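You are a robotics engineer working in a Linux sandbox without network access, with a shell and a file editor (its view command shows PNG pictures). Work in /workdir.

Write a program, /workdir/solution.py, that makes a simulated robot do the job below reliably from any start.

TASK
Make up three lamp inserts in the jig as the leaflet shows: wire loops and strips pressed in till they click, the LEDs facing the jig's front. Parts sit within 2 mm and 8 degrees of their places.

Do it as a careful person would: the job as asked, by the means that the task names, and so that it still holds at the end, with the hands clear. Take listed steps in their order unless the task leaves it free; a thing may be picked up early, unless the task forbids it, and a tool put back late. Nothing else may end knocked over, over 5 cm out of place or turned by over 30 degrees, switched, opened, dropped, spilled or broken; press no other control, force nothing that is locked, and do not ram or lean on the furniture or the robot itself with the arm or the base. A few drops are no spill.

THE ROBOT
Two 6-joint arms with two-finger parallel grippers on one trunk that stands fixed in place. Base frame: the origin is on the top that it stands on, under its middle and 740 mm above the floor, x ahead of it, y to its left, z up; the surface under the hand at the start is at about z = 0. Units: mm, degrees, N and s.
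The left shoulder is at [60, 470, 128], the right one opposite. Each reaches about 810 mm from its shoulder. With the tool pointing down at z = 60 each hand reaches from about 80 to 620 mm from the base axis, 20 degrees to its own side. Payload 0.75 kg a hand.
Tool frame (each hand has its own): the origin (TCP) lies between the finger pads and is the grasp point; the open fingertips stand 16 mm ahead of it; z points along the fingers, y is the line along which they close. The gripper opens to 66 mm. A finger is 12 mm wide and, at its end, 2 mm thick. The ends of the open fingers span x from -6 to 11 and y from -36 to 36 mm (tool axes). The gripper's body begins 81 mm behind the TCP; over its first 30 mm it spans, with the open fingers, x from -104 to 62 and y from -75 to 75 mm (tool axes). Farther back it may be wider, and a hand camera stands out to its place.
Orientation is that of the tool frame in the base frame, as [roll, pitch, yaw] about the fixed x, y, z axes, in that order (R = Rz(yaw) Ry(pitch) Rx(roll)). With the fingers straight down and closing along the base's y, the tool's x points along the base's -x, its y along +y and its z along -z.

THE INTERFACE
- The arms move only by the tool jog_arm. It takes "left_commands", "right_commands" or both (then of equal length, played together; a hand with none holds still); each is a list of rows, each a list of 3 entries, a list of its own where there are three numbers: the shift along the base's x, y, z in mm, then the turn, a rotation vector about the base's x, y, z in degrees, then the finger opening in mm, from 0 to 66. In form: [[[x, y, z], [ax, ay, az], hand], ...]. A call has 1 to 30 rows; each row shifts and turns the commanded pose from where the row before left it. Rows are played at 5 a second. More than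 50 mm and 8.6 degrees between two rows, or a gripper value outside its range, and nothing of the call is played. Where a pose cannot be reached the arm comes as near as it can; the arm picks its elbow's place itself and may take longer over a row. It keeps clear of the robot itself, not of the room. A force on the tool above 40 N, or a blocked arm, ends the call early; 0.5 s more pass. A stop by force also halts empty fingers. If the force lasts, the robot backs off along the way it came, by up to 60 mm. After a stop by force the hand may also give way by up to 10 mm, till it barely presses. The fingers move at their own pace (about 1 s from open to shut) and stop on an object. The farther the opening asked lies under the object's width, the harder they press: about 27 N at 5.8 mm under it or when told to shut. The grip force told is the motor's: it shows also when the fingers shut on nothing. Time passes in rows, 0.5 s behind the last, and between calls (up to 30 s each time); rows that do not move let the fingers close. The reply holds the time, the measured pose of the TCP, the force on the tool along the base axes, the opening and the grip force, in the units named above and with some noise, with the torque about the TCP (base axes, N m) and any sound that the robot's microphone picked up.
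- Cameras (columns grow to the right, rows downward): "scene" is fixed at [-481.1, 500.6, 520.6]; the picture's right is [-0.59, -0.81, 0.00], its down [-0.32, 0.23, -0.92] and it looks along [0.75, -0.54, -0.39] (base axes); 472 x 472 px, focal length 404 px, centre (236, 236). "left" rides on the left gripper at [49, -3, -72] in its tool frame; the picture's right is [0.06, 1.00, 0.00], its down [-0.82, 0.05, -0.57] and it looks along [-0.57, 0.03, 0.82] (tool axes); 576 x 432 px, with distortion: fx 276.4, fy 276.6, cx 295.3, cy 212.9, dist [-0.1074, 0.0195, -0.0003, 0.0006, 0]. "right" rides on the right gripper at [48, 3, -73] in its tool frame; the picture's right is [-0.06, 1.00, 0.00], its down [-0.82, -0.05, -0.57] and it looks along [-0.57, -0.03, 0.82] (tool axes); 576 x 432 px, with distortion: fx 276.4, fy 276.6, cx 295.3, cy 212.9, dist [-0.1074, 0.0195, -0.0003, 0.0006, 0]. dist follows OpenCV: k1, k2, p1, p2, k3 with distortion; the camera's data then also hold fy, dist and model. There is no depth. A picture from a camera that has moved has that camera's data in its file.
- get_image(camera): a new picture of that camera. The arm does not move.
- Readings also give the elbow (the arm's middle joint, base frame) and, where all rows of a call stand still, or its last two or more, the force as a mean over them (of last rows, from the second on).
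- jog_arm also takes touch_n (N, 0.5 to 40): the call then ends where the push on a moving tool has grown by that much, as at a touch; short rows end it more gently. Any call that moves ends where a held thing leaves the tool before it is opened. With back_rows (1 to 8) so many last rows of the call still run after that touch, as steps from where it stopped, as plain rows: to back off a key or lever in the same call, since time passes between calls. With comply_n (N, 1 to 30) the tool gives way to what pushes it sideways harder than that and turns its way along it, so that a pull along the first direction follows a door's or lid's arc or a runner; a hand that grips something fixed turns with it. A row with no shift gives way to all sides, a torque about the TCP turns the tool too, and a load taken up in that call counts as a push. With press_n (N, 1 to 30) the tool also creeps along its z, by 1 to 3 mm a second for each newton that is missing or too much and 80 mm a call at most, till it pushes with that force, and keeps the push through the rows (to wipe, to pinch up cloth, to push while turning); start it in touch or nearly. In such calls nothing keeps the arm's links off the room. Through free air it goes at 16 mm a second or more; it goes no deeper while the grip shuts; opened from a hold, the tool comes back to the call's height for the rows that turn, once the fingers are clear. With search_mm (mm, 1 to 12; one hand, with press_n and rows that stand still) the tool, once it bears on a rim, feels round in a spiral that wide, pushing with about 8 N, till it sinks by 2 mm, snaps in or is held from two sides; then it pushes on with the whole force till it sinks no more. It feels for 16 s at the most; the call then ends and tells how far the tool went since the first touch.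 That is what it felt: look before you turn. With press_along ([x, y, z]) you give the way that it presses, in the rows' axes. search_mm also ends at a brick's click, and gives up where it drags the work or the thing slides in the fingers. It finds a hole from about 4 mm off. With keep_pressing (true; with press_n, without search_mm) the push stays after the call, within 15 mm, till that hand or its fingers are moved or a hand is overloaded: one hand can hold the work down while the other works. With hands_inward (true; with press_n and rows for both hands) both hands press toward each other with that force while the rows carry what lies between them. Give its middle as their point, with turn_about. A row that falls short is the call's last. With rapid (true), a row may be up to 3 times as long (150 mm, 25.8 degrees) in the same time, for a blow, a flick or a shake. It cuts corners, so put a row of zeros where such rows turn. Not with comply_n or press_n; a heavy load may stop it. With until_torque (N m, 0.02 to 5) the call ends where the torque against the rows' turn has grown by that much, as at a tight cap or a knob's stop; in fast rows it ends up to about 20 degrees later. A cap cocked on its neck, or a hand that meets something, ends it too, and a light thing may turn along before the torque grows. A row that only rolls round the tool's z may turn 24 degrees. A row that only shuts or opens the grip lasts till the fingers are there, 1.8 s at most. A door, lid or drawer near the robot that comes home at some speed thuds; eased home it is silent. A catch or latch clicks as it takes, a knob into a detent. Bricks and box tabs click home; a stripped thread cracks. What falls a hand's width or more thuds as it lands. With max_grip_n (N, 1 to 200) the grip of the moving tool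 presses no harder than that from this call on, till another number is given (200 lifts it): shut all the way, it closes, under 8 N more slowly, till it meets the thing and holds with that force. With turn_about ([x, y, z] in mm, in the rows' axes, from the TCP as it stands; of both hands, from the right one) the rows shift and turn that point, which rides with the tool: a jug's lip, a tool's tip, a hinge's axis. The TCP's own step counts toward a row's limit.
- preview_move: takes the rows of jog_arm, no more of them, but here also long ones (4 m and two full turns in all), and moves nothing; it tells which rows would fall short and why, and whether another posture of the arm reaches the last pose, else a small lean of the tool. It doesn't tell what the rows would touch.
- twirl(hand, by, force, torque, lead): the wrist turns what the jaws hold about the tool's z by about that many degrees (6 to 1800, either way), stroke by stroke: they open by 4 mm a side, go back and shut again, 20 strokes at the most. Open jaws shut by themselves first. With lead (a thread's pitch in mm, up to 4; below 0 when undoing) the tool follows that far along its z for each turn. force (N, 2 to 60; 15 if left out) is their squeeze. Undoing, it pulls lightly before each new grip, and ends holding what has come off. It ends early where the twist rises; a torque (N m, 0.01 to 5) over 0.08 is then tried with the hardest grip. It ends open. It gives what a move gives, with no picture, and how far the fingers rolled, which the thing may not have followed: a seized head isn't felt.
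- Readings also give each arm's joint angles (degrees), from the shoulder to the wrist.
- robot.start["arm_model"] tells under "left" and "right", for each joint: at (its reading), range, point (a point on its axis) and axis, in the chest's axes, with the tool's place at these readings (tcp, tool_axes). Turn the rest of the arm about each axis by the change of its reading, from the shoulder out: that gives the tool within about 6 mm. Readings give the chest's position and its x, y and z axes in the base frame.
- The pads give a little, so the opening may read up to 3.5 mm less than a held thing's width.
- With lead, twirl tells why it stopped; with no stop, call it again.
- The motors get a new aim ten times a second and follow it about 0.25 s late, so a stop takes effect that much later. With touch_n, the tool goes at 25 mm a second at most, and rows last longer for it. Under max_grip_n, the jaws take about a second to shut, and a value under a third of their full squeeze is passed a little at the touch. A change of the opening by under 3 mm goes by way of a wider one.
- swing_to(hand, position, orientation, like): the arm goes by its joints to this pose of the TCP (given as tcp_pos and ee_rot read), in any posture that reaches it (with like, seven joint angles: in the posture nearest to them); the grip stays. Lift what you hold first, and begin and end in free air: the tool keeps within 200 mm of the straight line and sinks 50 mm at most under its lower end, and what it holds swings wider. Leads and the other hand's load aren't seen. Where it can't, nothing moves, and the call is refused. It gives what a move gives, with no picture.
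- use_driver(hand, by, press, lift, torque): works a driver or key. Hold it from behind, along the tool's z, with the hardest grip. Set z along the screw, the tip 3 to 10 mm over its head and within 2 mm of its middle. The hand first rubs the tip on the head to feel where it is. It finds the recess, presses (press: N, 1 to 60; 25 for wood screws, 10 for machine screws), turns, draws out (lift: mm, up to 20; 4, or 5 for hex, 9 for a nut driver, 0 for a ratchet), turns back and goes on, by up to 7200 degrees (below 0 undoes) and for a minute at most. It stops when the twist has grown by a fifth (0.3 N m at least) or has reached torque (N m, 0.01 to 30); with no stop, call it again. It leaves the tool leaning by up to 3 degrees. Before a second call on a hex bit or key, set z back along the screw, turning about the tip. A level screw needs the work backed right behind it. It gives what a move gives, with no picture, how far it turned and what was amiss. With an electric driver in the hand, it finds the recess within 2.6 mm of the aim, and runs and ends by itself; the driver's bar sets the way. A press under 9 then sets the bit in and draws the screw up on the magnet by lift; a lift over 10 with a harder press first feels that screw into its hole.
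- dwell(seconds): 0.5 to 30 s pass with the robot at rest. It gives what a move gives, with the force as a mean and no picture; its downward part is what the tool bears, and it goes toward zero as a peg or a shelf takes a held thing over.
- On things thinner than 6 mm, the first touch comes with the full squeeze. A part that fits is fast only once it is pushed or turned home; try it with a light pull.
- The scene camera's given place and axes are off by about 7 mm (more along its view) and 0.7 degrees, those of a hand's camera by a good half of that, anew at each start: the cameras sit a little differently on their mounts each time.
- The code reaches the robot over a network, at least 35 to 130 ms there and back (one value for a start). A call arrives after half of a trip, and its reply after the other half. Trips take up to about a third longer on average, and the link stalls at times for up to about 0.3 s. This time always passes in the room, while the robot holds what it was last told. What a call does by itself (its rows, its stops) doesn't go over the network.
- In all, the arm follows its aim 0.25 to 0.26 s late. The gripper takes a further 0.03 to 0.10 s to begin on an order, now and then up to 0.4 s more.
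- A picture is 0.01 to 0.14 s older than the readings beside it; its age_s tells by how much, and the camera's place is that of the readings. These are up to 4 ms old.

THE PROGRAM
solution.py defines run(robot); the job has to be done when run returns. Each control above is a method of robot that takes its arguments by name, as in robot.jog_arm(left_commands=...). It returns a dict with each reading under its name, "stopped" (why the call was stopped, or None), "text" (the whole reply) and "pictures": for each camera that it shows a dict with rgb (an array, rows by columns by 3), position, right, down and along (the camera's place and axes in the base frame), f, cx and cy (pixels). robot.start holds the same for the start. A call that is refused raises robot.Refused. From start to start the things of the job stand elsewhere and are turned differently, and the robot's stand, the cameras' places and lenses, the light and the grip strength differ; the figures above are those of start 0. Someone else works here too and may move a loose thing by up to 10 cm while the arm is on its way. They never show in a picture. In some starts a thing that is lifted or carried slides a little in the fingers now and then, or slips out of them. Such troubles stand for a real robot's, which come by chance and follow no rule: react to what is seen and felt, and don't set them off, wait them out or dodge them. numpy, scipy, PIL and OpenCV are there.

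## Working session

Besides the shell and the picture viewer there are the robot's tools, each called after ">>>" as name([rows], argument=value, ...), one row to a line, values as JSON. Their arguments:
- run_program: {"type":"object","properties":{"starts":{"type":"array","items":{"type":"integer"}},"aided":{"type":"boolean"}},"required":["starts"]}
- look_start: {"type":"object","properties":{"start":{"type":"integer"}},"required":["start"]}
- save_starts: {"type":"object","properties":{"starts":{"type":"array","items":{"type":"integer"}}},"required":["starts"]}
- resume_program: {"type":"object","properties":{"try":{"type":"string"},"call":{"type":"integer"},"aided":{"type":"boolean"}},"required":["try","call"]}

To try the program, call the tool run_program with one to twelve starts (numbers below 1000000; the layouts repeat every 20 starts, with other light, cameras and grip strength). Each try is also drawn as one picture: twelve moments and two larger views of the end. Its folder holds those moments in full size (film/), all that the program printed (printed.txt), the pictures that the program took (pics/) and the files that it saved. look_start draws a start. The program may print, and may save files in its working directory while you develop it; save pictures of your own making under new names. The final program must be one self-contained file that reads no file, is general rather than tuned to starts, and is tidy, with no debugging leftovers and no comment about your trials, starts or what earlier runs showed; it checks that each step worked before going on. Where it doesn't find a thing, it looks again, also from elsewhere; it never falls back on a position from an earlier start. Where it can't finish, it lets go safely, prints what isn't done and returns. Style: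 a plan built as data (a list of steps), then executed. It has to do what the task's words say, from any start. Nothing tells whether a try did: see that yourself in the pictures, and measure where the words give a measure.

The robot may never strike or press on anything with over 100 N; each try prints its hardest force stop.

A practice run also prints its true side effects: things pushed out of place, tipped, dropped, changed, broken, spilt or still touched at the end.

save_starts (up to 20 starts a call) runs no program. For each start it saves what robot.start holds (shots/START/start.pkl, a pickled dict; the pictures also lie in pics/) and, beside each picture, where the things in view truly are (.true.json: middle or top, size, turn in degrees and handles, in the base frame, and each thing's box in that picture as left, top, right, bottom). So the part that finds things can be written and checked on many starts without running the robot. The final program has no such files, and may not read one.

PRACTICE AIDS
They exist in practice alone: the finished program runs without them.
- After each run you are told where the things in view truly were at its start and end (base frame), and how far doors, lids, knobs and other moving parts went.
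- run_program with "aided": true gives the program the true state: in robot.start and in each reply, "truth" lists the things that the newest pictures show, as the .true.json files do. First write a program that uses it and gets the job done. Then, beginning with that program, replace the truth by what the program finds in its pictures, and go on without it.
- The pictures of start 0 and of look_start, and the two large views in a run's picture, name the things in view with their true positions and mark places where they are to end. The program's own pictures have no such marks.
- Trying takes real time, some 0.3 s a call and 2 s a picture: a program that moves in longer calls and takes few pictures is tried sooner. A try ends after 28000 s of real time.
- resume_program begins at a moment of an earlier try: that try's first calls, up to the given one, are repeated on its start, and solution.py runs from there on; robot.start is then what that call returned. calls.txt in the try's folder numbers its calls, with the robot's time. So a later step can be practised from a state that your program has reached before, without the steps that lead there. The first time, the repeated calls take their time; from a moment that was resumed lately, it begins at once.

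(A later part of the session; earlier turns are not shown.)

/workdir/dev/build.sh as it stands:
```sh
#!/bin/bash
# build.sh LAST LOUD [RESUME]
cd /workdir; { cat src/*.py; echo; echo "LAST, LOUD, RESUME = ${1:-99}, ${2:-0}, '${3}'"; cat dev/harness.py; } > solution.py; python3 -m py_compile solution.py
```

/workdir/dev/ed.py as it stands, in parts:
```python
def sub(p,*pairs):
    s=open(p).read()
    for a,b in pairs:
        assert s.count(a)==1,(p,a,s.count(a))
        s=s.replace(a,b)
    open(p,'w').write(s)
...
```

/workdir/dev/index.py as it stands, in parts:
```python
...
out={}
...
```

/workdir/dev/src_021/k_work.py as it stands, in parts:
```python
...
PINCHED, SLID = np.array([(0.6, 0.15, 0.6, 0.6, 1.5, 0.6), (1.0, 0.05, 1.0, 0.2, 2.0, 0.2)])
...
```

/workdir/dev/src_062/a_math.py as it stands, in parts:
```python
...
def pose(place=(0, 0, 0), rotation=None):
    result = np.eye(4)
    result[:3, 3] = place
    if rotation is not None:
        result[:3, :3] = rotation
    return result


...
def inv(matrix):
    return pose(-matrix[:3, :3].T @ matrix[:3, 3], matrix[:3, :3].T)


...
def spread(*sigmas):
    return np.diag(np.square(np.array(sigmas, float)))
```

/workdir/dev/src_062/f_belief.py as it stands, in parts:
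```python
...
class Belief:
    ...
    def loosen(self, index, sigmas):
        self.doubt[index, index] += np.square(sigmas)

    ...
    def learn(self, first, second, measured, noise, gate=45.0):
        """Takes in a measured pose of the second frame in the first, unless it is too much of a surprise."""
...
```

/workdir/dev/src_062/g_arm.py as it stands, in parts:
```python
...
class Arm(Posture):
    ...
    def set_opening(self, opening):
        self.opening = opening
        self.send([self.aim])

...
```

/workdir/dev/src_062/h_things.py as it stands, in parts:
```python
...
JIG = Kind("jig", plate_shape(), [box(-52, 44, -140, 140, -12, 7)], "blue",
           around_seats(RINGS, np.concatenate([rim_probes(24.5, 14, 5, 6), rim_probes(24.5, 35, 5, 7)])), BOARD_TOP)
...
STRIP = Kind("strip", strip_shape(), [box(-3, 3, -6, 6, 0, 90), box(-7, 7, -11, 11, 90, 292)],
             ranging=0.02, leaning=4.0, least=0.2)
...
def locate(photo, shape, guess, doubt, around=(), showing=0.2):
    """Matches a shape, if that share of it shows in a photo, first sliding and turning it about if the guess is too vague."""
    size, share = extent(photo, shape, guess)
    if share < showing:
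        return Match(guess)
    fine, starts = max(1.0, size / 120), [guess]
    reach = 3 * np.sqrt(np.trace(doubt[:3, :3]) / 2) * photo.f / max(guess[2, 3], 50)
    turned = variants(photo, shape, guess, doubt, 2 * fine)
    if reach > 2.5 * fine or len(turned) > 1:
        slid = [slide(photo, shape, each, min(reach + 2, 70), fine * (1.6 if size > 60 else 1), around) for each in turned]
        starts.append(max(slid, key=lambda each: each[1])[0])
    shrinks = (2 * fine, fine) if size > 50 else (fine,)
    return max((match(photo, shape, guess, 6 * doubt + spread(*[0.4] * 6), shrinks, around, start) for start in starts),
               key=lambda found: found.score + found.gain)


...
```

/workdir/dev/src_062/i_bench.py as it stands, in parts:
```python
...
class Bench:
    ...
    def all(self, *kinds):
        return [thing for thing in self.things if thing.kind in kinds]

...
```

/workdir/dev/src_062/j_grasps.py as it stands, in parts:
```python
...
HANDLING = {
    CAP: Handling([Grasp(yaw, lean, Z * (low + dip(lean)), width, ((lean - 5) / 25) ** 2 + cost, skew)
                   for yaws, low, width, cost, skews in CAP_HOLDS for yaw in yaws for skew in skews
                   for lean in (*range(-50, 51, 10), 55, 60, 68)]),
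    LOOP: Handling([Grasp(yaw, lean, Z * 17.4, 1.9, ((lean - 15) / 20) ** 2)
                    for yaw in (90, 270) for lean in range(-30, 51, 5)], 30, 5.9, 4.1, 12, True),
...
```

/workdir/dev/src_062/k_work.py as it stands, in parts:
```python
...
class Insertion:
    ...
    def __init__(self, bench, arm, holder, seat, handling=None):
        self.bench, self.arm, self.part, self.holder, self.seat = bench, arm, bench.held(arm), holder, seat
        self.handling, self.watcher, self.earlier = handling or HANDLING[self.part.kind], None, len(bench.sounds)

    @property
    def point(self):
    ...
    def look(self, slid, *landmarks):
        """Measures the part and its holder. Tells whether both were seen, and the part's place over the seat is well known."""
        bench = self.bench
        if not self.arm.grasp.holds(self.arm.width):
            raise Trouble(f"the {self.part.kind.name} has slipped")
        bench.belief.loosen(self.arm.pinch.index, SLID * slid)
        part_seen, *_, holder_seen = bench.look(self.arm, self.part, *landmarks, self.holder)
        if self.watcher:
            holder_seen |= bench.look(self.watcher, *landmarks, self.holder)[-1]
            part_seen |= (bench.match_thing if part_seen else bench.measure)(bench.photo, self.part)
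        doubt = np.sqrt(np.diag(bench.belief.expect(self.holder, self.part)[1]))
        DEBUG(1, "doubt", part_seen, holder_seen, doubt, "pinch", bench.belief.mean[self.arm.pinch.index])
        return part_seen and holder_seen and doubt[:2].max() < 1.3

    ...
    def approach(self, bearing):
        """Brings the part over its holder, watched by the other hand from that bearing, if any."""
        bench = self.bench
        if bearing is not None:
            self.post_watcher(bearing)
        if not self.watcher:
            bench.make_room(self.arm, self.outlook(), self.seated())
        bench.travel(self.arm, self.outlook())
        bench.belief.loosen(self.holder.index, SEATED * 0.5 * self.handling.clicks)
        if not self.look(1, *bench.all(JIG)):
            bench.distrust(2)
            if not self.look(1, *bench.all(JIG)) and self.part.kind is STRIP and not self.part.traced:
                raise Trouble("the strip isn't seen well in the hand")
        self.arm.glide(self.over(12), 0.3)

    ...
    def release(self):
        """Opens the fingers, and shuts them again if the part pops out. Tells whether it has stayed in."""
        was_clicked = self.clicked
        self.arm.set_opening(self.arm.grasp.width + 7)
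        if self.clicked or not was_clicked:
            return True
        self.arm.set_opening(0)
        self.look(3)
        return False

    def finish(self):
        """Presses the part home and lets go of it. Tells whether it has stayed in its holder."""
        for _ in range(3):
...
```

```bash
cd /workdir; cat src/g_arm.py; cat src/c_vision.py | sed -n 100,243p
```

```text
# ---------------------------------------------------------------- moving an arm

SIGNS = {"left": np.array([-1, 1, 1, -1, 1, -1]), "right": np.ones(6)}
SCATTER = np.array([0.1, 0.1, 0.16, 0.1, 0.1, 0.0])
SAG = np.array([0, 0.12, 0.16, 0.19, 0, 0])
STIFFNESS = np.array([0.75, 4.6, 3.96, 0.175, 0.65, 0.18])
MOST_BIAS = np.array([0.5, 0.8, 1.3, 0.7, 0.6, 0.6])
WIDE, TIP = 66.0, np.array([3.65, 0.0, 16.0])
JOINT_SETS = np.array(list(itertools.product((0, 1), repeat=6)))[1:]


class Trouble(Exception):
    """A step didn't go as it should."""


class Cramped(Trouble):
    """There is no room for a move."""


class Missing(Trouble):
    """A search for a part has been in vain."""


def tool_in(reply, side):
    return pose(reply[side + "_tcp_pos"], Rotation.from_euler("xyz", reply[side + "_ee_rot"], degrees=True).as_matrix())


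def joints_in(reply, side):
    """The joint angles that agree best with the told angles and the told pose, which are both rounded."""
    told = np.delete(reply[side + "_joint angles"], 2) * SIGNS[side]
    tool, rough, weights = tool_in(reply, side), forward(side, told), np.repeat([20.0, 15.0], 3)
    effect = jacobian(side, told) * weights[:, None]
    off = np.r_[tool[:3, 3] - rough[:3, 3], turn_of(tool[:3, :3] @ rough[:3, :3].T)] * weights
    return told + np.linalg.solve(effect.T @ effect + 900 * np.eye(6), effect.T @ off)


class Posture:
    """An arm at one moment. `read` holds the joint angles that the motors tell, `joints` those taken for true."""

    def __init__(self, belief, side, depends, read):
        self.belief, self.side, self.depends = belief, side, depends
        self.note(read)

    def note(self, read):
        self.read, self.levers = read, jacobian(self.side, read)[2]

    def offsets(self, levers):
        constant, sag = self.belief.mean[self.depends].reshape(2, 6)
        return constant + sag * levers

    def as_read(self, joints):
        return joints - self.offsets(jacobian(self.side, joints)[2])

    @property
    def joints(self):
        return self.read + self.offsets(self.levers)

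    @property
    def at(self):
        return forward(self.side, self.joints)


class Arm(Posture):
    """One arm. Each joint comes to rest `droop` degrees short of its aim, give or take the `play` of its friction.

    To the list `sounds` it adds 1 for each part that is heard to click in, and -1 for each that pops out.
    The set `adrift` names the arms whose aims aren't known, since a stop of one changes those of both.
    """

    def __init__(self, robot, belief, sounds, adrift, side):
        super().__init__(belief, side, belief.add([1.2] * 6 + [0, 0.03, 0.04, 0.08, 0.08, 0]), joints_in(robot.start, side))
        self.robot, self.sounds, self.adrift = robot, sounds, adrift
        self.opening, self.bias, self.grasp = WIDE, np.zeros(6), None
        self.take(robot.start)
        self.aim, self.last_look, self.sent = self.read, self.read, None
        mount = inv(tool_in(robot.start, side)) @ View(robot.start["pictures"][side]).read
        self.camera = Frame(belief, mount, (5, 5, 5, 0.4, 0.4, 0.4), self)
        self.pinch = Frame(belief, pose(TIP), np.zeros(6), self)

    @property
    def play(self):
        return np.array([0.28, 0.1 + 0.06 * abs(self.levers[1]), 0.44, 0.15, 0.11, 0.2])

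    @property
    def droop(self):
        return self.bias + SAG * self.levers

    def note_droop(self, sense, gain):
        """Learns from the last move, in which each joint went up (1), down (-1) or stayed (0)."""
        lead = self.aim - self.read - self.droop
        lead = lead - np.where(sense == 0, np.clip(lead, -self.play, self.play), sense * self.play)
        self.bias = np.clip(self.bias + gain * lead, -MOST_BIAS, MOST_BIAS)

    def take(self, reply):
        DEBUG(9, "heard None None", setattr(self, "reply", reply))
        self.note(joints_in(reply, self.side))
        self.width = reply[self.side + "_gripper_width"]
        self.sounds += [-1 if sound == "pop" else 1 for sound in re.findall("snap|click|pop", str(reply.get("heard")))]
        DEBUG(1 if reply.get("heard") or reply["stopped"] else 9, "heard", reply.get("heard"), reply["stopped"])
        if reply["stopped"] or "out of reach" in reply["text"]:
            self.aim = self.read + self.droop
            self.adrift.update(SHOULDER)
            raise Trouble(f"the {self.side} arm was stopped: {reply['stopped'] or 'out of reach'}")
        if "thud" in str(reply.get("heard")):
            raise Trouble("something was heard to fall")

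    def call(self, control, **arguments):
        try:
            return getattr(self.robot, control)(**arguments)
        except self.robot.Refused as refusal:
            raise Trouble(f"{control} was refused: {refusal}") from None

    def steady(self):
        """Gives an arm that is adrift its aim anew."""
        if self.side in self.adrift:
            self.adrift.remove(self.side)
            self.sent, tool = forward(self.side, self.read), forward(self.side, self.aim)
            angles = Rotation.from_matrix(tool[:3, :3]).as_euler("xyz", degrees=True)
            with contextlib.suppress(self.robot.Refused):
                reply = self.robot.swing_to(hand=self.side, position=tool[:3, 3].tolist(), orientation=angles.tolist(),
                                            like=np.insert(self.aim * SIGNS[self.side], 2, 0).tolist())
                self.sent = tool
                self.take(reply)

    def send(self, aims):
        """Plays one row for each of these joint aims. The robot rounds rows, so each makes up for the last one's rounding."""
        self.steady()
        for first in range(0, len(aims), 30):
            part, rows, sent = np.array(aims[first:first + 30]), [], self.sent
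            for tool in forward(self.side, part):
                shift, spin = np.round((tool - sent)[:3, 3], 1), np.round(turn_of(tool[:3, :3] @ sent[:3, :3].T), 2)
                sent = pose(sent[:3, 3] + shift, turn(spin) @ sent[:3, :3])
                rows.append([shift.tolist(), spin.tolist(), float(self.opening)])
            reply = self.call("jog_arm", **{self.side + "_commands": rows})
            self.aim, self.sent = part[-1], sent
            self.take(reply)

    def follow(self, path, pace=1.0):
        """Goes along a path of true joint angles that begins where the arm is, starting and ending gently."""
        path = between(path, 3.0)
        goal = self.as_read(path[-1]) + self.bias + SAG * jacobian(self.side, path[-1])[2]
        shift = np.linspace(self.read + self.droop - path[0], goal - path[-1], len(path))
        play, aims = self.play, [self.aim]
        slack = np.clip(self.aim - self.read - self.droop, -play, play)
        for step, target in zip(np.diff(path, axis=0), (path + shift)[1:]):
            slack = np.clip(slack + 6 * step, -play, play)
            aims.append(target + slack)
        tools = forward(self.side, np.array(aims))
        shifts = np.linalg.norm(np.diff(tools[:, :3, 3], axis=0), axis=1)
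        turns = np.linalg.norm(np.diff(tools[:, :3, :3], axis=0), axis=(1, 2)) * np.degrees(1) / np.sqrt(2)
        gone = np.r_[0, np.cumsum(np.maximum(shifts / 44, turns / 8) / pace + 1e-9)]
        speeds = np.ones(2) * 0.35
        while speeds.sum() < gone[-1]:
            count = np.arange(1, len(speeds) + 2)
            speeds = np.minimum(1, 0.35 * np.minimum(count, count[::-1]))
        marks = np.cumsum(speeds) * gone[-1] / speeds.sum()
        aims = np.stack([np.interp(marks, gone, angles) for angles in np.transpose(aims)], 1)
        self.arrive(aims, slack)
        self.note_droop(np.sign(slack) * (np.abs(path[-1] - path[max(len(path) - 10, 0)]) > 3 * play), 0.5)

    def arrive(self, aims, slack):
        """The robot ignores a very small change of its aim, so the last row is made to roll the tool a little."""
        aims, sense = np.array(aims), 1 if slack[5] >= 0 else -1
        aims[-1, 5] += sense * self.play[5] - slack[5]
        aims[-2, 5] = aims[-1, 5] - sense * max(1.3, sense * (aims[-1, 5] - aims[-2, 5]))
        self.send(aims)

    def glide(self, tool, pace=0.4):
        """Goes straight to a pose of the tool."""
        here = self.at
        shift, spin = tool[:3, 3] - here[:3, 3], turn_of(tool[:3, :3] @ here[:3, :3].T)
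        tools = [pose(here[:3, 3] + shift * share, turn(spin * share) @ here[:3, :3]) for share in np.linspace(0, 1, 9)]
        path = inverse(self.side, np.array(tools))
        if in_range(path).min() < min(in_range(path[0]), 0) - 4 or np.abs(np.diff(path, axis=0)).max() > 25:
            raise Trouble(f"the {self.side} arm can't go straight on")
        self.follow(path, pace)

    def error(self, tool, point):
        here = self.at
        return np.r_[apply(tool, point) - apply(here, point), turn_of(tool[:3, :3] @ here[:3, :3].T)]

    def advance(self, steps, free=True):
        """Turns the joints by small angles. Those that are to stay are aimed at the middle of their play."""
        before, slack = self.read, np.sign(steps) * self.play
        aim = self.read + self.droop + steps + slack
        self.arrive([(self.aim + aim) / 2, aim], slack)
        if free:
            self.note_droop(np.sign(self.read - before) * (np.abs(self.read - before) > 0.08), 0.3)
        DEBUG(2, "      dq", steps, "got", self.read - before, "bias", self.bias)

    def steps_for(self, move, point, tolerance):
        """Joint turns for a small move of a point of the tool. Each joint that turns adds scatter, so few do."""
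        effect = jacobian(self.side, self.joints, point) / tolerance[:, None]
        wanted, effects = move / tolerance, effect * JOINT_SETS[:, None]
        steps = np.linalg.solve(effects.transpose(0, 2, 1) @ effects + 0.05 * np.eye(6), (wanted @ effects)[..., None])[..., 0]
        scatter = SCATTER * JOINT_SETS * np.linalg.norm(effect, axis=0)
        return steps[np.argmin(np.square(steps @ effect.T - wanted).sum(1) + 0.6 * np.square(scatter).sum(1))]

    def shoulder_turn(self, joints, point, height):
        """The turn of the shoulder alone that raises a point of the tool by that much."""
        return np.eye(6)[1] * height / jacobian(self.side, joints, point)[2, 1]

    def settle(self, tool, point, tolerance, tries=8):
        """Brings a point of the tool to where it is in that pose, unless something is in the way."""
        if norm(self.error(tool, point)[:3]) > 12:
            self.glide(tool, 0.3)
        bias, gaps = self.bias, []
        while np.abs((off := self.error(tool, point)) / tolerance).max() > 1 and len(gaps) < tries:
            DEBUG(2, "    step", off)
            gaps.append(norm(off[:3]))
            if len(gaps) > 3 and min(gaps[-4:]) > max(3.5, 0.75 * gaps[-4]):
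                self.bias = bias
                raise Trouble(f"something is in the {self.side} hand's way")
            self.advance(self.steps_for(off, point, tolerance))
        DEBUG(2, "   settled", off, len(gaps))

    def push(self, steps, force, point):
        """Turns the joints by small angles and has a point of the tool push with about that force beyond."""
        bearing = np.degrees(force @ jacobian(self.side, self.joints, point)[:3]) / 1000 / STIFFNESS
        slack = np.sign(steps) * self.play
        aim = self.read + self.droop + steps + slack + bearing
        self.arrive([(self.aim + aim) / 2, aim], slack)

    def set_opening(self, opening):
        self.opening = opening
        self.send([self.aim])

    def photo(self):
        self.steady()
        return Photo(self, self.call("get_image", camera=self.side)["pictures"][self.side])


class Photo(View):
    """A view from the camera of an arm at rest. Its pose follows what is learnt about the arm later on."""

    def __init__(self, arm, shot):
        super().__init__(shot)
        self.arm, self.width, self.inside = arm, arm.width, self.usable
        self.posture, self.depends = Posture(arm.belief, arm.side, arm.depends, arm.read), arm.camera.depends
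        self.hide()

    @property
    def at(self):
        return self.posture.at @ self.arm.camera.local

    def hide(self, bodies=()):
        """Leaves out the pixels that the hand's own fingers cover, and those of these (shape, pose) pairs."""
        self.usable, camera = self.inside, inv(self.at)
        for shape, at, margin in [(finger_shape(self.width), self.posture.at, 3), *((*body, 5) for body in bodies)]:
            hidden = rasterise(apply(camera @ at, shape.quads), self.f, self.centre, *self.size)[0] >= 0
            self.usable = self.usable & (cv2.dilate(hidden.astype(np.uint8), np.ones((margin, margin), np.uint8)) == 0)

    @cached_property
    def features(self):
        """Maps of how much bluer than the table a pixel is, and whether it is pale or of the table's colour."""
        logs = np.log(np.maximum(cv2.GaussianBlur(self.image, (0, 0), 1.0), 0.02))
        sample = logs[::4, ::4][self.usable[::4, ::4]]
        tint = sample[:, 2] - sample[:, 0]
        red, green, blue = np.moveaxis(logs - np.median(sample[tint <= np.percentile(tint, 25)], 0), -1, 0)
        tint = blue - red

        def ramp(values, none, full):
            return np.clip((values - none) / (full - none), 0, 1)

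        maps = {"blue": ramp(tint, 0, 0.6), "wood": ramp(tint, 0.18, 0.1) * ramp(red, -0.6, -0.45),
                "pale": ramp(tint, 0.08, 0.24) * ramp(green - (red + blue) / 2, -0.13, -0.07) * ramp(blue, 0.05, 0.3)}
        return {name: np.where(self.usable, values, np.nan).astype(np.float32) for name, values in maps.items()}
        owner = np.concatenate([[-1]] + [np.full(len(shape.patch), n) for n, (shape, _) in enumerate(bodies)])
        colours = np.concatenate([[WOOD]] + [shape.colours for shape, _ in bodies])
        fine, width, height = self.FINE, self.width, self.height
        quad, nearness = rasterise(quads, self.f * fine, self.centre * fine + (fine - 1) / 2, width * fine, height * fine)
        drawn = patch[quad + 1]
        seen = np.bincount(drawn.ravel(), minlength=len(colours)) > 0
        index = (np.cumsum(seen) - 1)[drawn]
        cell = (np.arange(height * fine) // fine * width)[:, None] + np.arange(width * fine) // fine
        count = int(seen.sum())
        shares = np.bincount((cell * count + index).ravel(), minlength=height * width * count)
        shares = shares.reshape(height, width, count).astype(np.float32) / fine ** 2
        front = cv2.dilate(np.floor(nearness * 1e6) * 64 + owner[quad + 1] + 1, np.ones((2 * fine + 1,) * 2, np.uint8))
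        front = front[fine // 2::fine, fine // 2::fine].astype(np.int64)
        return shares, np.sqrt(colours[seen] / 255.0), (front & 63) - 1, (front >> 6) * 1e-6

    def explain(self, shares, colours, weights):
        """Finds the colour of each patch, near its nominal one, that explains the picture's edges best."""
        used = weights > 0
        root = np.sqrt(weights[used])[:, None]
        basis = band_pass(shares, self.blur)[used]
        weighted, target = basis * root, self.edges[used] * root
        nominal = (shares[used] @ colours).mean(0)
        colours = colours * self.image[used].mean(0) / nominal
        normal = (weighted.T @ weighted).astype(float)
        stiff = np.diag(0.03 * np.diag(normal) + 0.05)
        colours = np.linalg.solve(normal + stiff, weighted.T @ target + stiff @ colours).astype(np.float32)
        return colours, self.edges[used] - basis @ colours

    def motion(self, picture, nearness, mine, at):
        """How the drawn picture's edges change with the six parts of a twist of the body at that pose."""
        row, column = np.nonzero(mine)
        rays = np.stack([(column - self.centre[0]) / self.f, (row - self.centre[1]) / self.f, np.ones(len(row))], 1)
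        near = np.maximum(nearness[mine], 1e-4)[:, None]
        lever = rays / near - at[:3, 3]
        moves = np.concatenate([np.broadcast_to(at[:3, :3].T, (len(row), 3, 3)),
                                np.cross(at[:3, :3].T, lever[:, None]) * np.radians(1)], 1)
        flow = (moves[..., :2] - rays[:, None, :2] * moves[..., 2:]) * (near * self.f)[:, None]
        down, right = np.gradient(picture, axis=(0, 1))
        change = np.zeros((self.height, self.width, 3, 6), np.float32)
        change[mine] = -(right[mine][..., None] * flow[:, None, :, 0] + down[mine][..., None] * flow[:, None, :, 1])
        return band_pass(change.reshape(self.height, self.width, 18), self.blur).reshape(change.shape)


class Match:
    """A body's pose in the camera's frame, its information matrix, and the share of the edges that it explains.

    `gain` is that share among the edges which the things around it don't explain on their own.
    """

    def __init__(self, at, information=None, score=0.0, gain=0.0, area=0.0):
        self.at, self.score, self.gain, self.area = at, score, gain, area
        self.information = np.zeros((6, 6)) if information is None else information


def match(view, shape, guess, doubt, shrinks, around, start, rounds=7):
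    """Fits the pose of a shape to a view, from coarse to fine.

    `doubt` is the covariance of the guess, as a twist in the shape's frame. `around` lists other
    (shape, pose) pairs, which are drawn where they are.
    """
    at, prior = start, np.linalg.inv(doubt)
    for shrink in shrinks:
        window = Window(view, apply(at, shape.corners), shrink)
        if window.empty:
            return Match(guess)
        for _ in range(rounds):
            shares, colours, owner, nearness = window.draw([(shape, at), *around])
            mine = owner == 0
            used = (cv2.dilate(mine.astype(np.uint8), np.ones((5, 5), np.uint8)) > 0) & window.usable
            if used.sum() < 30:
                return Match(guess)
            weights = used.astype(np.float32)
            _, misfit = window.explain(shares, colours, weights)
            misfit = np.square(misfit).sum(1)
            scale = 2.0 * np.mean(misfit) + 1e-6
            weights[used] = 1 / (1 + misfit / scale)
            colours, misfit = window.explain(shares, colours, weights)
            jacobian = window.motion(shares @ colours, nearness, mine, at)[used].reshape(-1, 6).astype(float)
            weighted = jacobian * np.repeat(weights[used], 3)[:, None] / (scale * 12)
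            information = weighted.T @ jacobian
            step = np.linalg.solve(information + prior, weighted.T @ misfit.ravel() - prior @ twist_of(inv(guess) @ at))
            at = at @ nudge(step * 1.25)
            if step @ (information + prior) @ step < 0.3:
                break
    without = window.explain(*window.draw(around)[:2], weights)[1] if around else window.edges[used]
    score, gain = (float(1 - np.square(misfit).sum() / np.square(edges).sum()) for edges in (window.edges[used], without))
    return Match(at, information, score, gain, float(used.sum() * shrink ** 2))


def slide(view, shape, guess, reach, shrink=2.0, around=()):
    """Slides the drawn shape over the picture by up to `reach` pixels. Gives the best pose and its correlation."""
    window = Window(view, apply(guess, shape.corners), shrink, 6 + reach / shrink)
    if window.empty:
        return guess, -1.0
    shares, colours, owner, _ = window.draw([(shape, guess), *around])
    mine = cv2.dilate((owner == 0).astype(np.uint8), np.ones((3, 3), np.uint8))
    if mine.sum() < 20:
        return guess, -1.0
    left, top, width, height = cv2.boundingRect(mine)
    part = np.s_[top:top + height, left:left + width]
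    mask = np.repeat(mine[part][..., None], 3, 2).astype(np.float32)
    pattern = band_pass((shares @ colours).astype(np.float32), 1.0)[part] * mask
    steps = int(reach / shrink)

    def correlate(values, weights):
        values = np.pad(values * window.usable[..., None], ((steps, steps), (steps, steps), (0, 0)))
        return cv2.matchTemplate(values[top:top + height + 2 * steps, left:left + width + 2 * steps], weights, cv2.TM_CCORR)

    picture, power = band_pass(window.image, 0.9), np.square(pattern)
    energy = np.maximum(correlate(picture * picture, mask), 0) + 0.03 * power.sum()
    shown = 0.9 * correlate(np.ones_like(picture), power) + 0.1 * power.sum()
    agreement = correlate(picture, pattern) / np.sqrt(energy * shown + 1e-9)
    _, best, _, where = cv2.minMaxLoc(agreement)
    middle = apply(guess, shape.corners.mean(0))
    moved = view.rays(view.pixels(middle) + (np.array(where) - steps) * shrink) * middle[2]
    return pose(moved - middle) @ guess, best


def fit_fingers(views, opening, guess):
    """The tool's pose in the camera's frame, from the outline of the dark fingers against changing backgrounds."""
    view, (points, directions) = views[0], finger_edges(opening)
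    light = np.max([np.square(each.image.mean(2)) for each in views], 0)
    along = view.pixels(apply(guess, points + 0.1 * directions)) - view.pixels(apply(guess, points))
    outward = along[:, ::-1] * [-1, 1] / np.linalg.norm(along, axis=1, keepdims=True)

    def sample(pixels):
        return cv2.remap(light, pixels.astype(np.float32), None, cv2.INTER_LINEAR, borderMode=cv2.BORDER_REPLICATE)

    shifts = np.array(list(itertools.product(np.linspace(-24, 24, 31), repeat=3)))
    pixels = view.pixels(apply(guess, points + shifts[:, None]))
    contrast = np.minimum(sample(pixels + 5 * outward) - sample(pixels - 5 * outward), 0.15)
    twist = np.r_[shifts[contrast.sum(1).argmax()], 0, 0, 0]
    for reach in (10, 6, 3):
        steps = np.arange(-reach, reach + 0.1, 0.25)
        lines = view.pixels(apply(guess @ nudge(twist), points))[:, None] + outward[:, None] * steps[:, None]
        rise = cv2.GaussianBlur(np.gradient(sample(lines), axis=1), (0, 0), 4, sigmaY=0.01)
        edge, weights = lines[np.arange(len(lines)), rise.argmax(1)], np.clip(rise.max(1) / 0.005, 0, 1)

        def off(trial):
            return ((view.pixels(apply(guess @ nudge(trial), points)) - edge) * outward).sum(1)

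        twist = least_squares(lambda trial: np.r_[off(trial) * weights * 6 / reach, trial / (6, 6, 6, 0.6, 0.6, 0.6)],
                              twist, loss="cauchy").x
    return guess @ nudge(twist) if np.mean((np.abs(off(twist)) < 1) & (weights > 0.5)) > 0.7 else None
```

```bash
cd /workdir; cat dev/ed.py; python3 - <<'E'
exec(open('dev/ed.py').read())
sub('src/k_work.py',
('''        self.handling, self.watcher, self.earlier = handling or HANDLING[self.part.kind], None, len(bench.sounds)
''','''        self.handling, self.watcher, self.earlier = handling or HANDLING[self.part.kind], None, len(bench.sounds)
        self.overlooked = False
'''),
('''        part_seen, *_, holder_seen = bench.look(self.arm, self.part, *landmarks, self.holder)
        if self.watcher:
            holder_seen |= bench.look(self.watcher, *landmarks, self.holder)[-1]
            part_seen |= (bench.match_thing if part_seen else bench.measure)(bench.photo, self.part)
''','''        part_seen, *_, holder_seen = bench.look(self.arm, self.part, *landmarks, self.holder)
        watched = part_seen
        if self.watcher:
            holder_seen |= bench.look(self.watcher, *landmarks, self.holder)[-1]
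            watched = (bench.match_thing if part_seen else bench.measure)(bench.photo, self.part)
        part_seen, self.overlooked = part_seen or watched, self.overlooked or not watched
'''),
('''            if not self.look(1, *bench.all(JIG)) and self.part.kind is STRIP and not self.part.traced:
''','''            if not self.look(1, *bench.all(JIG)) and self.part.kind is STRIP and self.overlooked and not self.part.traced:
'''),
('''        """Opens the fingers, and shuts them again if the part pops out. Tells whether it has stayed in."""
''','''        """Opens the fingers, and shuts them again if the part pops up in its seat. Tells whether it has stayed in."""
'''),
('''        self.arm.set_opening(0)
        self.look(3)
        return False
''','''        self.arm.set_opening(0)
        self.bench.belief.loosen(self.arm.pinch.index, SLID * 3)
        self.bench.belief.learn(self.holder, self.part, pose(0.5 * Z) @ self.seat, spread(0.4, 0.4, 0.8, 3, 3, 3))
        self.look(0.4)
        return False
'''))
sub('src/h_things.py',
('''    """Matches a shape, if that share of it shows in a photo, first sliding and turning it about if the guess is too vague."""
''','''    """Matches a shape, if that share of it shows in a photo, first sliding and turning it about if the guess is too vague.

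    A pattern that repeats along the shape's z can draw it too far that way, so it is also tried without such a shift.
    """
'''),
('''        starts.append(max(slid, key=lambda each: each[1])[0])
''','''        best = max(slid, key=lambda each: each[1])[0]
        along = (inv(guess) @ best)[2, 3]
        starts += [best, best @ pose(-along * Z)] if abs(along) > 5 else [best]
'''))
E
python3 dev/index.py 062 12; echo; cat dev/e13.py; ls runs/062_start219; dev/n.sh 062_start219 344 400
```

```text
def sub(p,*pairs):
    s=open(p).read()
    for a,b in pairs:
        assert s.count(a)==1,(p,a,s.count(a))
        s=s.replace(a,b)
    open(p,'w').write(s)
def cut(p,first,last,new):
    s=open(p).read(); a=s.index(first); b=s.index(last,a) if last else len(s)
    open(p,'w').write(s[:a]+new+s[b:])
062_start212 294; 062_start213 334; 062_start214 357; 062_start215 330; 062_start216 327; 062_start217 328; 062_start218 322; 062_start219 344; 062_start220 330; 062_start221 312; 062_start222 395; 062_start223 334; 
def experiment(robot):
    rng=np.random.default_rng(1); out=[]; side='left'
    b=RealBench(robot); arm=b.arms[side]; arm.swing(arm.read); b.rise(arm); arm.opening=20.
    arm.follow([arm.joints,inverse(side,aloft(side,-30,280,0,0))])
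    here=forward(side,arm.aim); room=Room(side,ROBOT_BOXES,hand_boxes(20.)); room.AMPLE=80.
    while len(out)<700:
        x,y=rng.uniform(60,260),rng.uniform(-60,560)
        tool=flat(x,y,0,rng.uniform(-180,180))@pose((0,0,rng.uniform(8,40)),turn(Y*-rng.uniform(-50,68))@DOWN)@pose(-TIP)
        q=inverse(side,tool)
        if in_range(q)<3: continue
        frames=links(side,q[None]); hand=placed(frames[5],room.hand); armb=np.concatenate([placed(frames[n],bx) for n,bx in ARM_BOXES.items()],1)
        gap=nearest(np.concatenate([armb,hand],1),room.obstacles,80.)[0]
        if not 0<gap<45 or nearest(hand,np.array([[TABLE]]),9.)[0]<0: continue
        hi=inverse(side,pose((60*np.cos(np.radians(q[0])),60*np.sin(np.radians(q[0])),120))@tool)
        tools=forward(side,np.concatenate([np.linspace(arm.aim,hi,7),[q]]))
        rows=[[(c[:3,3]-a[:3,3]).tolist(),turn_of(c[:3,:3]@a[:3,:3].T).tolist(),20.] for a,c in zip(tools,tools[1:])]
        try: r=robot._r.preview_move(left_commands=rows); t=r['text']
        except robot.Refused as e: t='REF '+str(e)
        out.append((tool,q,gap,t))
        if len(out)<4: print(t)
    pickle.dump(out,open('prev.pkl','wb'))
calls.txt
film
film.png
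log.pkl
notes.txt
pics
printed.txt
solution.py
state1.pkl
state10.pkl
state11.pkl
state12.pkl
state2.pkl
state3.pkl
state4.pkl
state5.pkl
state6.pkl
state7.pkl
state8.pkl
state9.pkl
[344] see ring True 0.58 inn [-0.94 0.67 0.16 -0.05 0.28 0.22] prior [0.57 0.42 0.58 0.19 0.23 0.28]
[344] see cap True 0.72 inn [0.88 1.15 1.42 -0.13 0.16 -0.07] prior [0.52 0.47 0.51 0.54 0.54 0.63]
[344] seated True True [-0.09 0.12 -0.12 0.02 -0.04 -0.38]
[344] == 12 strip in the left ring wall 786
[344] chosen strip 0.42 left [414.66 383.34 11.93] 1.80 0.16
[346] see strip rack True 0.70 inn [1.17 0.29 -1.75 0.04 -0.85 0.37] prior [1.46 1.74 1.34 0.38 0.35 0.44]
[346] see strip True 0.67 inn [-1.3 -0.21 -0.58 -0.12 -0.57 -3.21] prior [0.9 0.57 0.62 1.62 1.03 2.02]
[348] see strip rack True 0.81 inn [1.39 4.47 1.73 1.72 0.01 -0.23] prior [2.17 1.84 1.67 0.48 0.51 0.44]
[348] see strip True 0.84 inn [1.09 0.83 -0.64 -1.13 -1.09 0.04] prior [0.62 1.14 1.09 1.05 0.9 1.53]
[349] settled [0.63 0.22 0.84 0. -0.03 0.1 ] 0
[350] see strip rack True 0.84 inn [-0.01 2.5 2.04 1.26 0.2 -0.13] prior [0.46 1.07 1.11 0.33 0.31 0.33]
[350] see strip True 0.86 inn [0.56 0.6 -0.23 -1.43 -0.65 -0.29] prior [0.36 0.94 1. 0.92 0.61 1.5 ]
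[351] step [0.83 -0.4 0.39 0.12 0.09 0.35]
[352] settled [-0.6 0.1 -0.13 0.34 0.19 -0.09] 1
[353] shut 0.70 22.80 [0.07 -0.55 0.02 0.18 0.33 -0.13]
[354] vantage 195.00 17.66 29.07 60.00 0.00 12.00 [30.] [87.43 54.41 45.1 -60.31 57.15 81.63]
[357] see strip True 0.70 inn [-0.07 -1.26 0.91 -1. -0.08 -0.07] prior [0.67 2.8 1.19 2.5 0.64 0.64]
[357] see jig True 0.58 inn [-1.29 -3. 2.84 -0.86 0.32 -0.16] prior [2.48 1.26 2.14 0.35 0.42 0.43]
[357] see cap True 0.84 inn [-0.16 -1.07 -0.83 0.2 0.23 0.32] prior [0.56 0.89 0.75 0.79 0.78 1.23]
[358] see jig True 0.75 inn [-1.29 0.52 -1.73 0.13 -0.07 0.24] prior [1.58 1.53 2.26 0.34 0.3 0.29]
[358] see cap True 0.71 inn [1.24 0.3 1.01 -0.57 0.19 0.45] prior [0.69 0.42 0.6 0.58 0.55 0.69]
[358] see strip True 0.78 inn [0.72 3.12 0.83 1.03 -0.12 1.31] prior [0.66 2.16 1.37 1.91 0.4 0.67]
[358] doubt True True [0.68 0.68 0.67 0.93 0.49 0.8 ] pinch [-0.68 0.02 0.3 -0.09 -0.74 0.05]
[359] step [-3.57 1.38 -9.55 0.52 2.2 0.2 ]
[360] settled [-1.13 0.27 -2.05 0.04 0.76 0.22] 1
[361] see strip True 0.88 inn [0.01 -1.27 -1.38 0.37 -0.12 -0.2 ] prior [0.2 1.19 0.77 1.15 0.25 0.61]
[361] see cap True 0.92 inn [0.24 -0.59 -0. -0.15 0.05 -0.02] prior [0.98 0.88 0.91 0.47 0.46 0.55]
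[362] see cap True 0.67 inn [0.86 0.63 0.97 -0.24 0.03 0.24] prior [0.62 0.38 0.55 0.45 0.43 0.51]
[362] see strip True 0.61 inn [0.79 2.24 1.32 0.13 0.02 1. ] prior [0.64 1.09 0.79 1.07 0.38 0.64]
[362] doubt True True [0.42 0.45 0.46 0.71 0.46 0.74] pinch [-1.33 0.03 0.72 -0.09 -1.04 0.06]
[362] step [-1.68 1.74 -3.27 0.51 0.89 0.22]
[363] settled [0.34 -0.24 -0.47 -0.16 -0. 0.09] 1
[364] see strip True 0.82 inn [0.06 -1.6 3.03 -2.65 -0.22 -0.22] prior [0.16 1.11 0.74 1.01 0.21 0.58]
[364] see cap True 0.88 inn [-0.16 -0.06 0.73 -0.02 -0.05 0.21] prior [0.46 0.61 0.56 0.41 0.42 0.48]
[365] see cap True 0.65 inn [1.03 0.63 0.84 -0.13 0.1 0.29] prior [0.61 0.37 0.54 0.38 0.37 0.42]
[365] see strip True 0.59 inn [0.72 0.73 0.78 -0.17 0.03 0.7 ] prior [0.58 0.96 0.67 0.94 0.37 0.63]
[365] doubt True True [0.33 0.43 0.45 0.65 0.42 0.7 ] pinch [-1.8 0.04 0.73 -0.09 -0.81 0.05]
[365] settled [0.43 -0.28 -0.5 -0.4 -0.06 0.15] 0
[366] press 0 [1.34 -0.59 -5.48 -0.58 -0.84 -0.16] False [-1.4, 0.2, 3.3]
[367] press 0 [0.55 -0.07 -4.43 -0.41 -0.71 -0.17] False [0.2, 0.9, 3.9]
[368] press 0 [1.08 0.04 -2.82 -0.41 -1.16 -0.29] False [-1.8, 1.6, 2.0]
[369] press 0 [0.05 0.65 -1.47 -0.25 -1.07 -0.3 ] False [-1.1, 0.2, 3.3]
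[370] heard snap None
[370] press 0 [0.26 0.48 -0.48 -0.22 -1.24 -0.36] True [-4.0, 2.4, 3.5]
[371] press 3 [0.26 -0.07 0.03 -0.4 -1.03 -0.11] True [-1.3, -0.3, 9.1]
[372] eased [0.53 -0.23 -0.11 -0.62 -1.09 0.13] True [1.0, -1.7, 4.1]
[373] heard pop None
[375] see strip True 0.86 inn [0.21 15.34 0.2 8.75 -0.49 0.19] prior [0.64 6.81 3.07 6.03 0.63 0.83]
[375] see cap True 0.84 inn [1.37 0.32 -0.01 0.16 0.02 0.2 ] prior [0.43 0.52 0.55 0.37 0.38 0.41]
[376] see cap True 0.68 inn [0.49 0.2 0.82 -0.05 -0.37 0.58] prior [0.6 0.37 0.54 0.31 0.32 0.35]
[376] see strip True 0.50 inn [0.49 -10.1 11.65 -9.02 -0.06 0.92] prior [0.58 2.66 3.04 2.73 0.4 0.83]
[376] doubt True True [0.32 0.52 0.8 0.83 0.4 0.85] pinch [-10.31 0.04 -4.05 0.15 -1.47 -0.28]
[376] press 0 [0.02 0.55 -10.62 0.17 -1.44 0.27] False [-1.7, -0.9, 0.3]
[377] press 0 [-0.61 0.61 -10.27 0.58 -1.06 0.68] False [-3.3, 0.5, 5.8]
[378] press 3 [-0.31 0.07 -10.22 0.34 -0.92 1.12] False [-1.5, -2.2, 8.9]
[379] press 6 [-0.03 -2.21 -9.97 -0.62 -0.04 2.33] False [2.4, -3.6, 14.7]
[380] eased [-0.08 -2.66 -10.23 -0.86 -0.05 2.21] False [2.2, -2.1, 2.0]
[381] see strip True 0.84 inn [-0.3 4.73 1. 1.54 0.04 -0.03] prior [0.28 2.35 1.34 2.16 0.33 0.81]
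[381] see cap True 0.84 inn [-0. -0.77 0.02 0.81 -0.08 -0.79] prior [1.35 0.9 1.03 0.36 0.4 0.42]
[382] see cap True 0.65 inn [1.08 0.1 1.18 0.02 0.12 -0.38] prior [0.6 0.37 0.54 0.28 0.3 0.31]
[382] see strip True 0.45 inn [0.27 0.61 0.76 0.7 0.1 0.78] prior [0.55 1.87 1.35 1.77 0.4 0.84]
[382] doubt True True [0.31 0.51 0.76 0.77 0.38 0.84] pinch [-10.73 0.06 -4.05 0.16 -3.16 -0.1 ]
[383] step [1.27 -0.68 -6.25 0.43 -0.67 2.21]
[384] settled [0.25 -0.43 -1.76 -0.67 -1.21 1.25] 1
[385] see strip True 0.70 inn [0.22 1.32 1.57 -0.33 -0.49 -0.06] prior [0.18 1.11 0.91 1.09 0.26 0.78]
[385] see cap True 0.83 inn [-0.13 0.13 3.04 0.11 -0.9 -0.34] prior [0.47 0.5 0.48 0.27 0.31 0.33]
[386] see cap True 0.68 inn [0.31 0.45 2.91 -0.56 -0.19 -0.38] prior [0.59 0.37 0.54 0.25 0.28 0.29]
[386] see strip True 0.34 inn [0.06 0.44 0.6 -0.06 0.07 0.59] prior [0.54 1.01 0.91 1.03 0.38 0.79]
[386] doubt True True [0.29 0.49 0.6 0.67 0.34 0.78] pinch [-11.37 0.07 -4.07 0.22 -3.43 -0.2 ]
[386] step [0.43 -0.66 -0.93 -0.57 -1.12 1.16]
[387] step [0.65 0.25 0.01 -0.44 -1.5 0.96]
[388] settled [0.08 0.09 0.34 -0.48 -1.11 1.17] 2
[389] press 0 [-1.43 1.45 -9.55 0.14 -1.32 0.59] False [-4.8, 1.5, 10.1]
[390] press 0 [-1.47 1.76 -9.69 0.26 -1.34 0.73] False [-4.2, 2.1, 5.9]
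[391] press 3 [-0.32 -0.3 -9.18 -0.35 -0.69 1.73] False [1.5, -2.1, 4.4]
[392] press 6 [-0.85 -2.82 -8.86 -1.28 -0.06 2.47] False [-3.9, -3.2, 14.3]
[393] eased [-0.86 -2.84 -9.11 -1.49 0.06 2.8 ] False [0.4, -1.8, 3.8]
[394] see strip True 0.77 inn [0.11 -2.41 -0.89 -1.8 -0.35 0.32] prior [0.25 2.34 1.2 2.1 0.3 0.76]
[394] see cap True 0.78 inn [-0.33 -0.64 -1.81 0.42 -0.14 -1.08] prior [1.35 0.9 1.02 0.3 0.37 0.38]
[395] see cap True 0.62 inn [1. 0.61 -0.56 0.19 0.26 -0.59] prior [0.59 0.36 0.53 0.24 0.26 0.27]
[395] see strip True 0.44 inn [0.26 2.75 1.14 2.89 0.13 0.79] prior [0.55 1.87 1.23 1.72 0.4 0.81]
[395] doubt True True [0.31 0.5 0.67 0.74 0.36 0.79] pinch [-11.88 0.08 -4.61 0.21 -5.24 -0.26]
[396] vantage 235.00 27.50 43.86 50.00 0.00 12.00 [30.] [82.62 36.93 65.52 -43.26 43.02 60.88]
[399] see strip True 0.78 inn [0.12 -0.51 -0.03 -0.8 -0.39 -0.23] prior [0.27 2.35 1.25 2.13 0.31 0.76]
[399] see jig True 0.43 inn [1.39 -1.68 0.77 -0.43 0.12 0.26] prior [1.47 0.83 1.12 0.26 0.34 0.36]
[399] see cap False 0.27 inn [0.34 0.09 0.41 0.23 0.21 0.5 ] prior [0.47 0.62 0.49 0.55 0.57 1.03]
[399] see cap False 0.32 inn [0.59 -0.1 1.13 4.72 1.1 1.78] prior [3.16 2.13 2.57 3.07 3.09 6.11]
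[400] see jig True 0.70 inn [0.31 2.39 -0.41 0.23 -0.16 0.23] prior [1.74 1.85 2.31 0.35 0.33 0.3 ]
[400] see cap False 0.69 inn [-1.16 0.64 -3.19 0.43 0.45 1.83] prior [0.68 0.48 0.69 0.56 0.57 1.04]
[400] see cap False 0.70 inn [-1.96 1.37 -2.66 1.44 1.24 13.1 ] prior [3.32 3.1 4.06 3.09 3.09 6.1 ]
[400] see strip True 0.79 inn [0.99 -1.91 0.01 -1.04 0.02 0.65] prior [0.88 1.88 1.44 1.71 0.4 0.79]
[400] doubt True False [1.24 1.19 1.11 1.35 0.62 1.26] pinch [-11.57 0.09 -4.96 0.3 -3.86 -0.34]
```

```bash
cd /workdir; dev/build.sh 99 0 /workdir/runs/062_start219/state12.pkl:373; sed -n 370,378p runs/062_start219/calls.txt | cut -c1-200
```

```text
370 501.8 s jog_arm
371 502.8 s jog_arm
372 503.8 s jog_arm
373 505.6 s jog_arm
374 506.6 s jog_arm
375 506.6 s get_image
376 508.1 s get_image
377 509.6 s jog_arm
378 510.6 s jog_arm
```

>>> resume_program(try="062_start219", call=373)

```text
start 219: the program ran to its end; ended at 733 s after 129 calls; force stops 0; side effects: ins strip3 is still touched; picture: runs/063_start219/film.png
truly, at the start (base frame, mm): switch cap middle [180.0, 257.0, 11.0], turned 104.0 degrees; switch cap middle [296.0, 370.0, 11.0], turned -103.0 degrees; switch cap middle [213.0, 420.0, 11.0], turned -174.0 degrees; wire loop middle [289.0, -79.0, 24.0], turned -90.0 degrees; wire loop middle [289.0, -124.0, 24.0], turned -90.0 degrees; light strip middle [417.0, 498.0, 156.0], turned 180.0 degrees; wire loop middle [289.0, -169.0, 24.0], turned -90.0 degrees; wire loop middle [341.0, -79.0, 24.0], turned -90.0 degrees; light strip middle [417.0, 440.0, 156.0], turned 180.0 degrees; wire loop middle [341.0, -124.0, 24.0], turned -90.0 degrees; wire loop middle [341.0, -171.0, 24.0], turned -90.0 degrees; light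 strip middle [417.0, 382.0, 156.0], turned 180.0 degrees; insert leaflet middle [544.0, 81.0, 133.0], turned -100.0 degrees; led stick middle [407.0, -382.0, 44.0], turned -90.0 degrees; battery middle [363.0, -382.0, 35.0], turned -90.0 degrees; white knob middle [270.0, -360.0, 8.0], turned -90.0 degrees
truly, at the end (base frame, mm): switch cap middle [316.0, 60.0, 23.0], turned 178.0 degrees; switch cap middle [322.0, 241.0, 33.0], turned -136.0 degrees; switch cap middle [317.0, 150.0, 23.0], turned 180.0 degrees; wire loop middle [324.0, 251.0, 44.0], turned 44.0 degrees; wire loop middle [331.0, 150.0, 28.0], turned -1.0 degrees; light strip middle [319.0, 60.0, 169.0], turned 178.0 degrees; wire loop middle [331.0, 60.0, 28.0], turned 3.0 degrees; wire loop middle [313.0, 240.0, 26.0], turned 44.0 degrees; light strip middle [319.0, 150.0, 169.0], turned -179.0 degrees; wire loop middle [307.0, 150.0, 28.0], turned -1.0 degrees; wire loop middle [307.0, 60.0, 28.0], turned -3.0 degrees; light strip middle [206.0, 326.0, 65.0], turned -140.0 degrees; led stick middle [407.0, -382.0, 44.0], turned -90.0 degrees; led stick middle [407.0, -430.0, 44.0], turned -90.0 degrees; battery middle [363.0, -382.0, 35.0], turned -90.0 degrees; battery middle [363.0, -430.0, 35.0], turned -90.0 degrees
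strip in the left ring: the strip doesn't sit right
back loop in the left ring: the left arm has no free way
back loop in the left ring: the left arm has no free way
front loop in the left ring: the left arm has no free way
front loop in the left ring: the left arm has no free way
front loop in the left ring: the left arm has no free way
front loop in the left ring: the left arm has no free way
front loop in the left ring: the left arm has no free way
front loop in the left ring: the left arm has no free way
front loop in the left ring: the fingers didn't get hold of the loop
front loop in the left ring: the left arm has no free way
strip in the left ring: the fingers didn't get hold of the strip
strip in the left ring: the strip isn't seen where it was
strip in the left ring: the fingers didn't get hold of the strip
strip in the left ring: the fingers didn't get hold of the strip
strip in the left ring: the fingers didn't get hold of the strip
strip in the left ring: the strip isn't seen where it was
strip in the left ring: the strip isn't seen where it was
Not done: front loop in the left ring; strip in the left ring
calls 502 pics 48 wall 478 cpu 64
```

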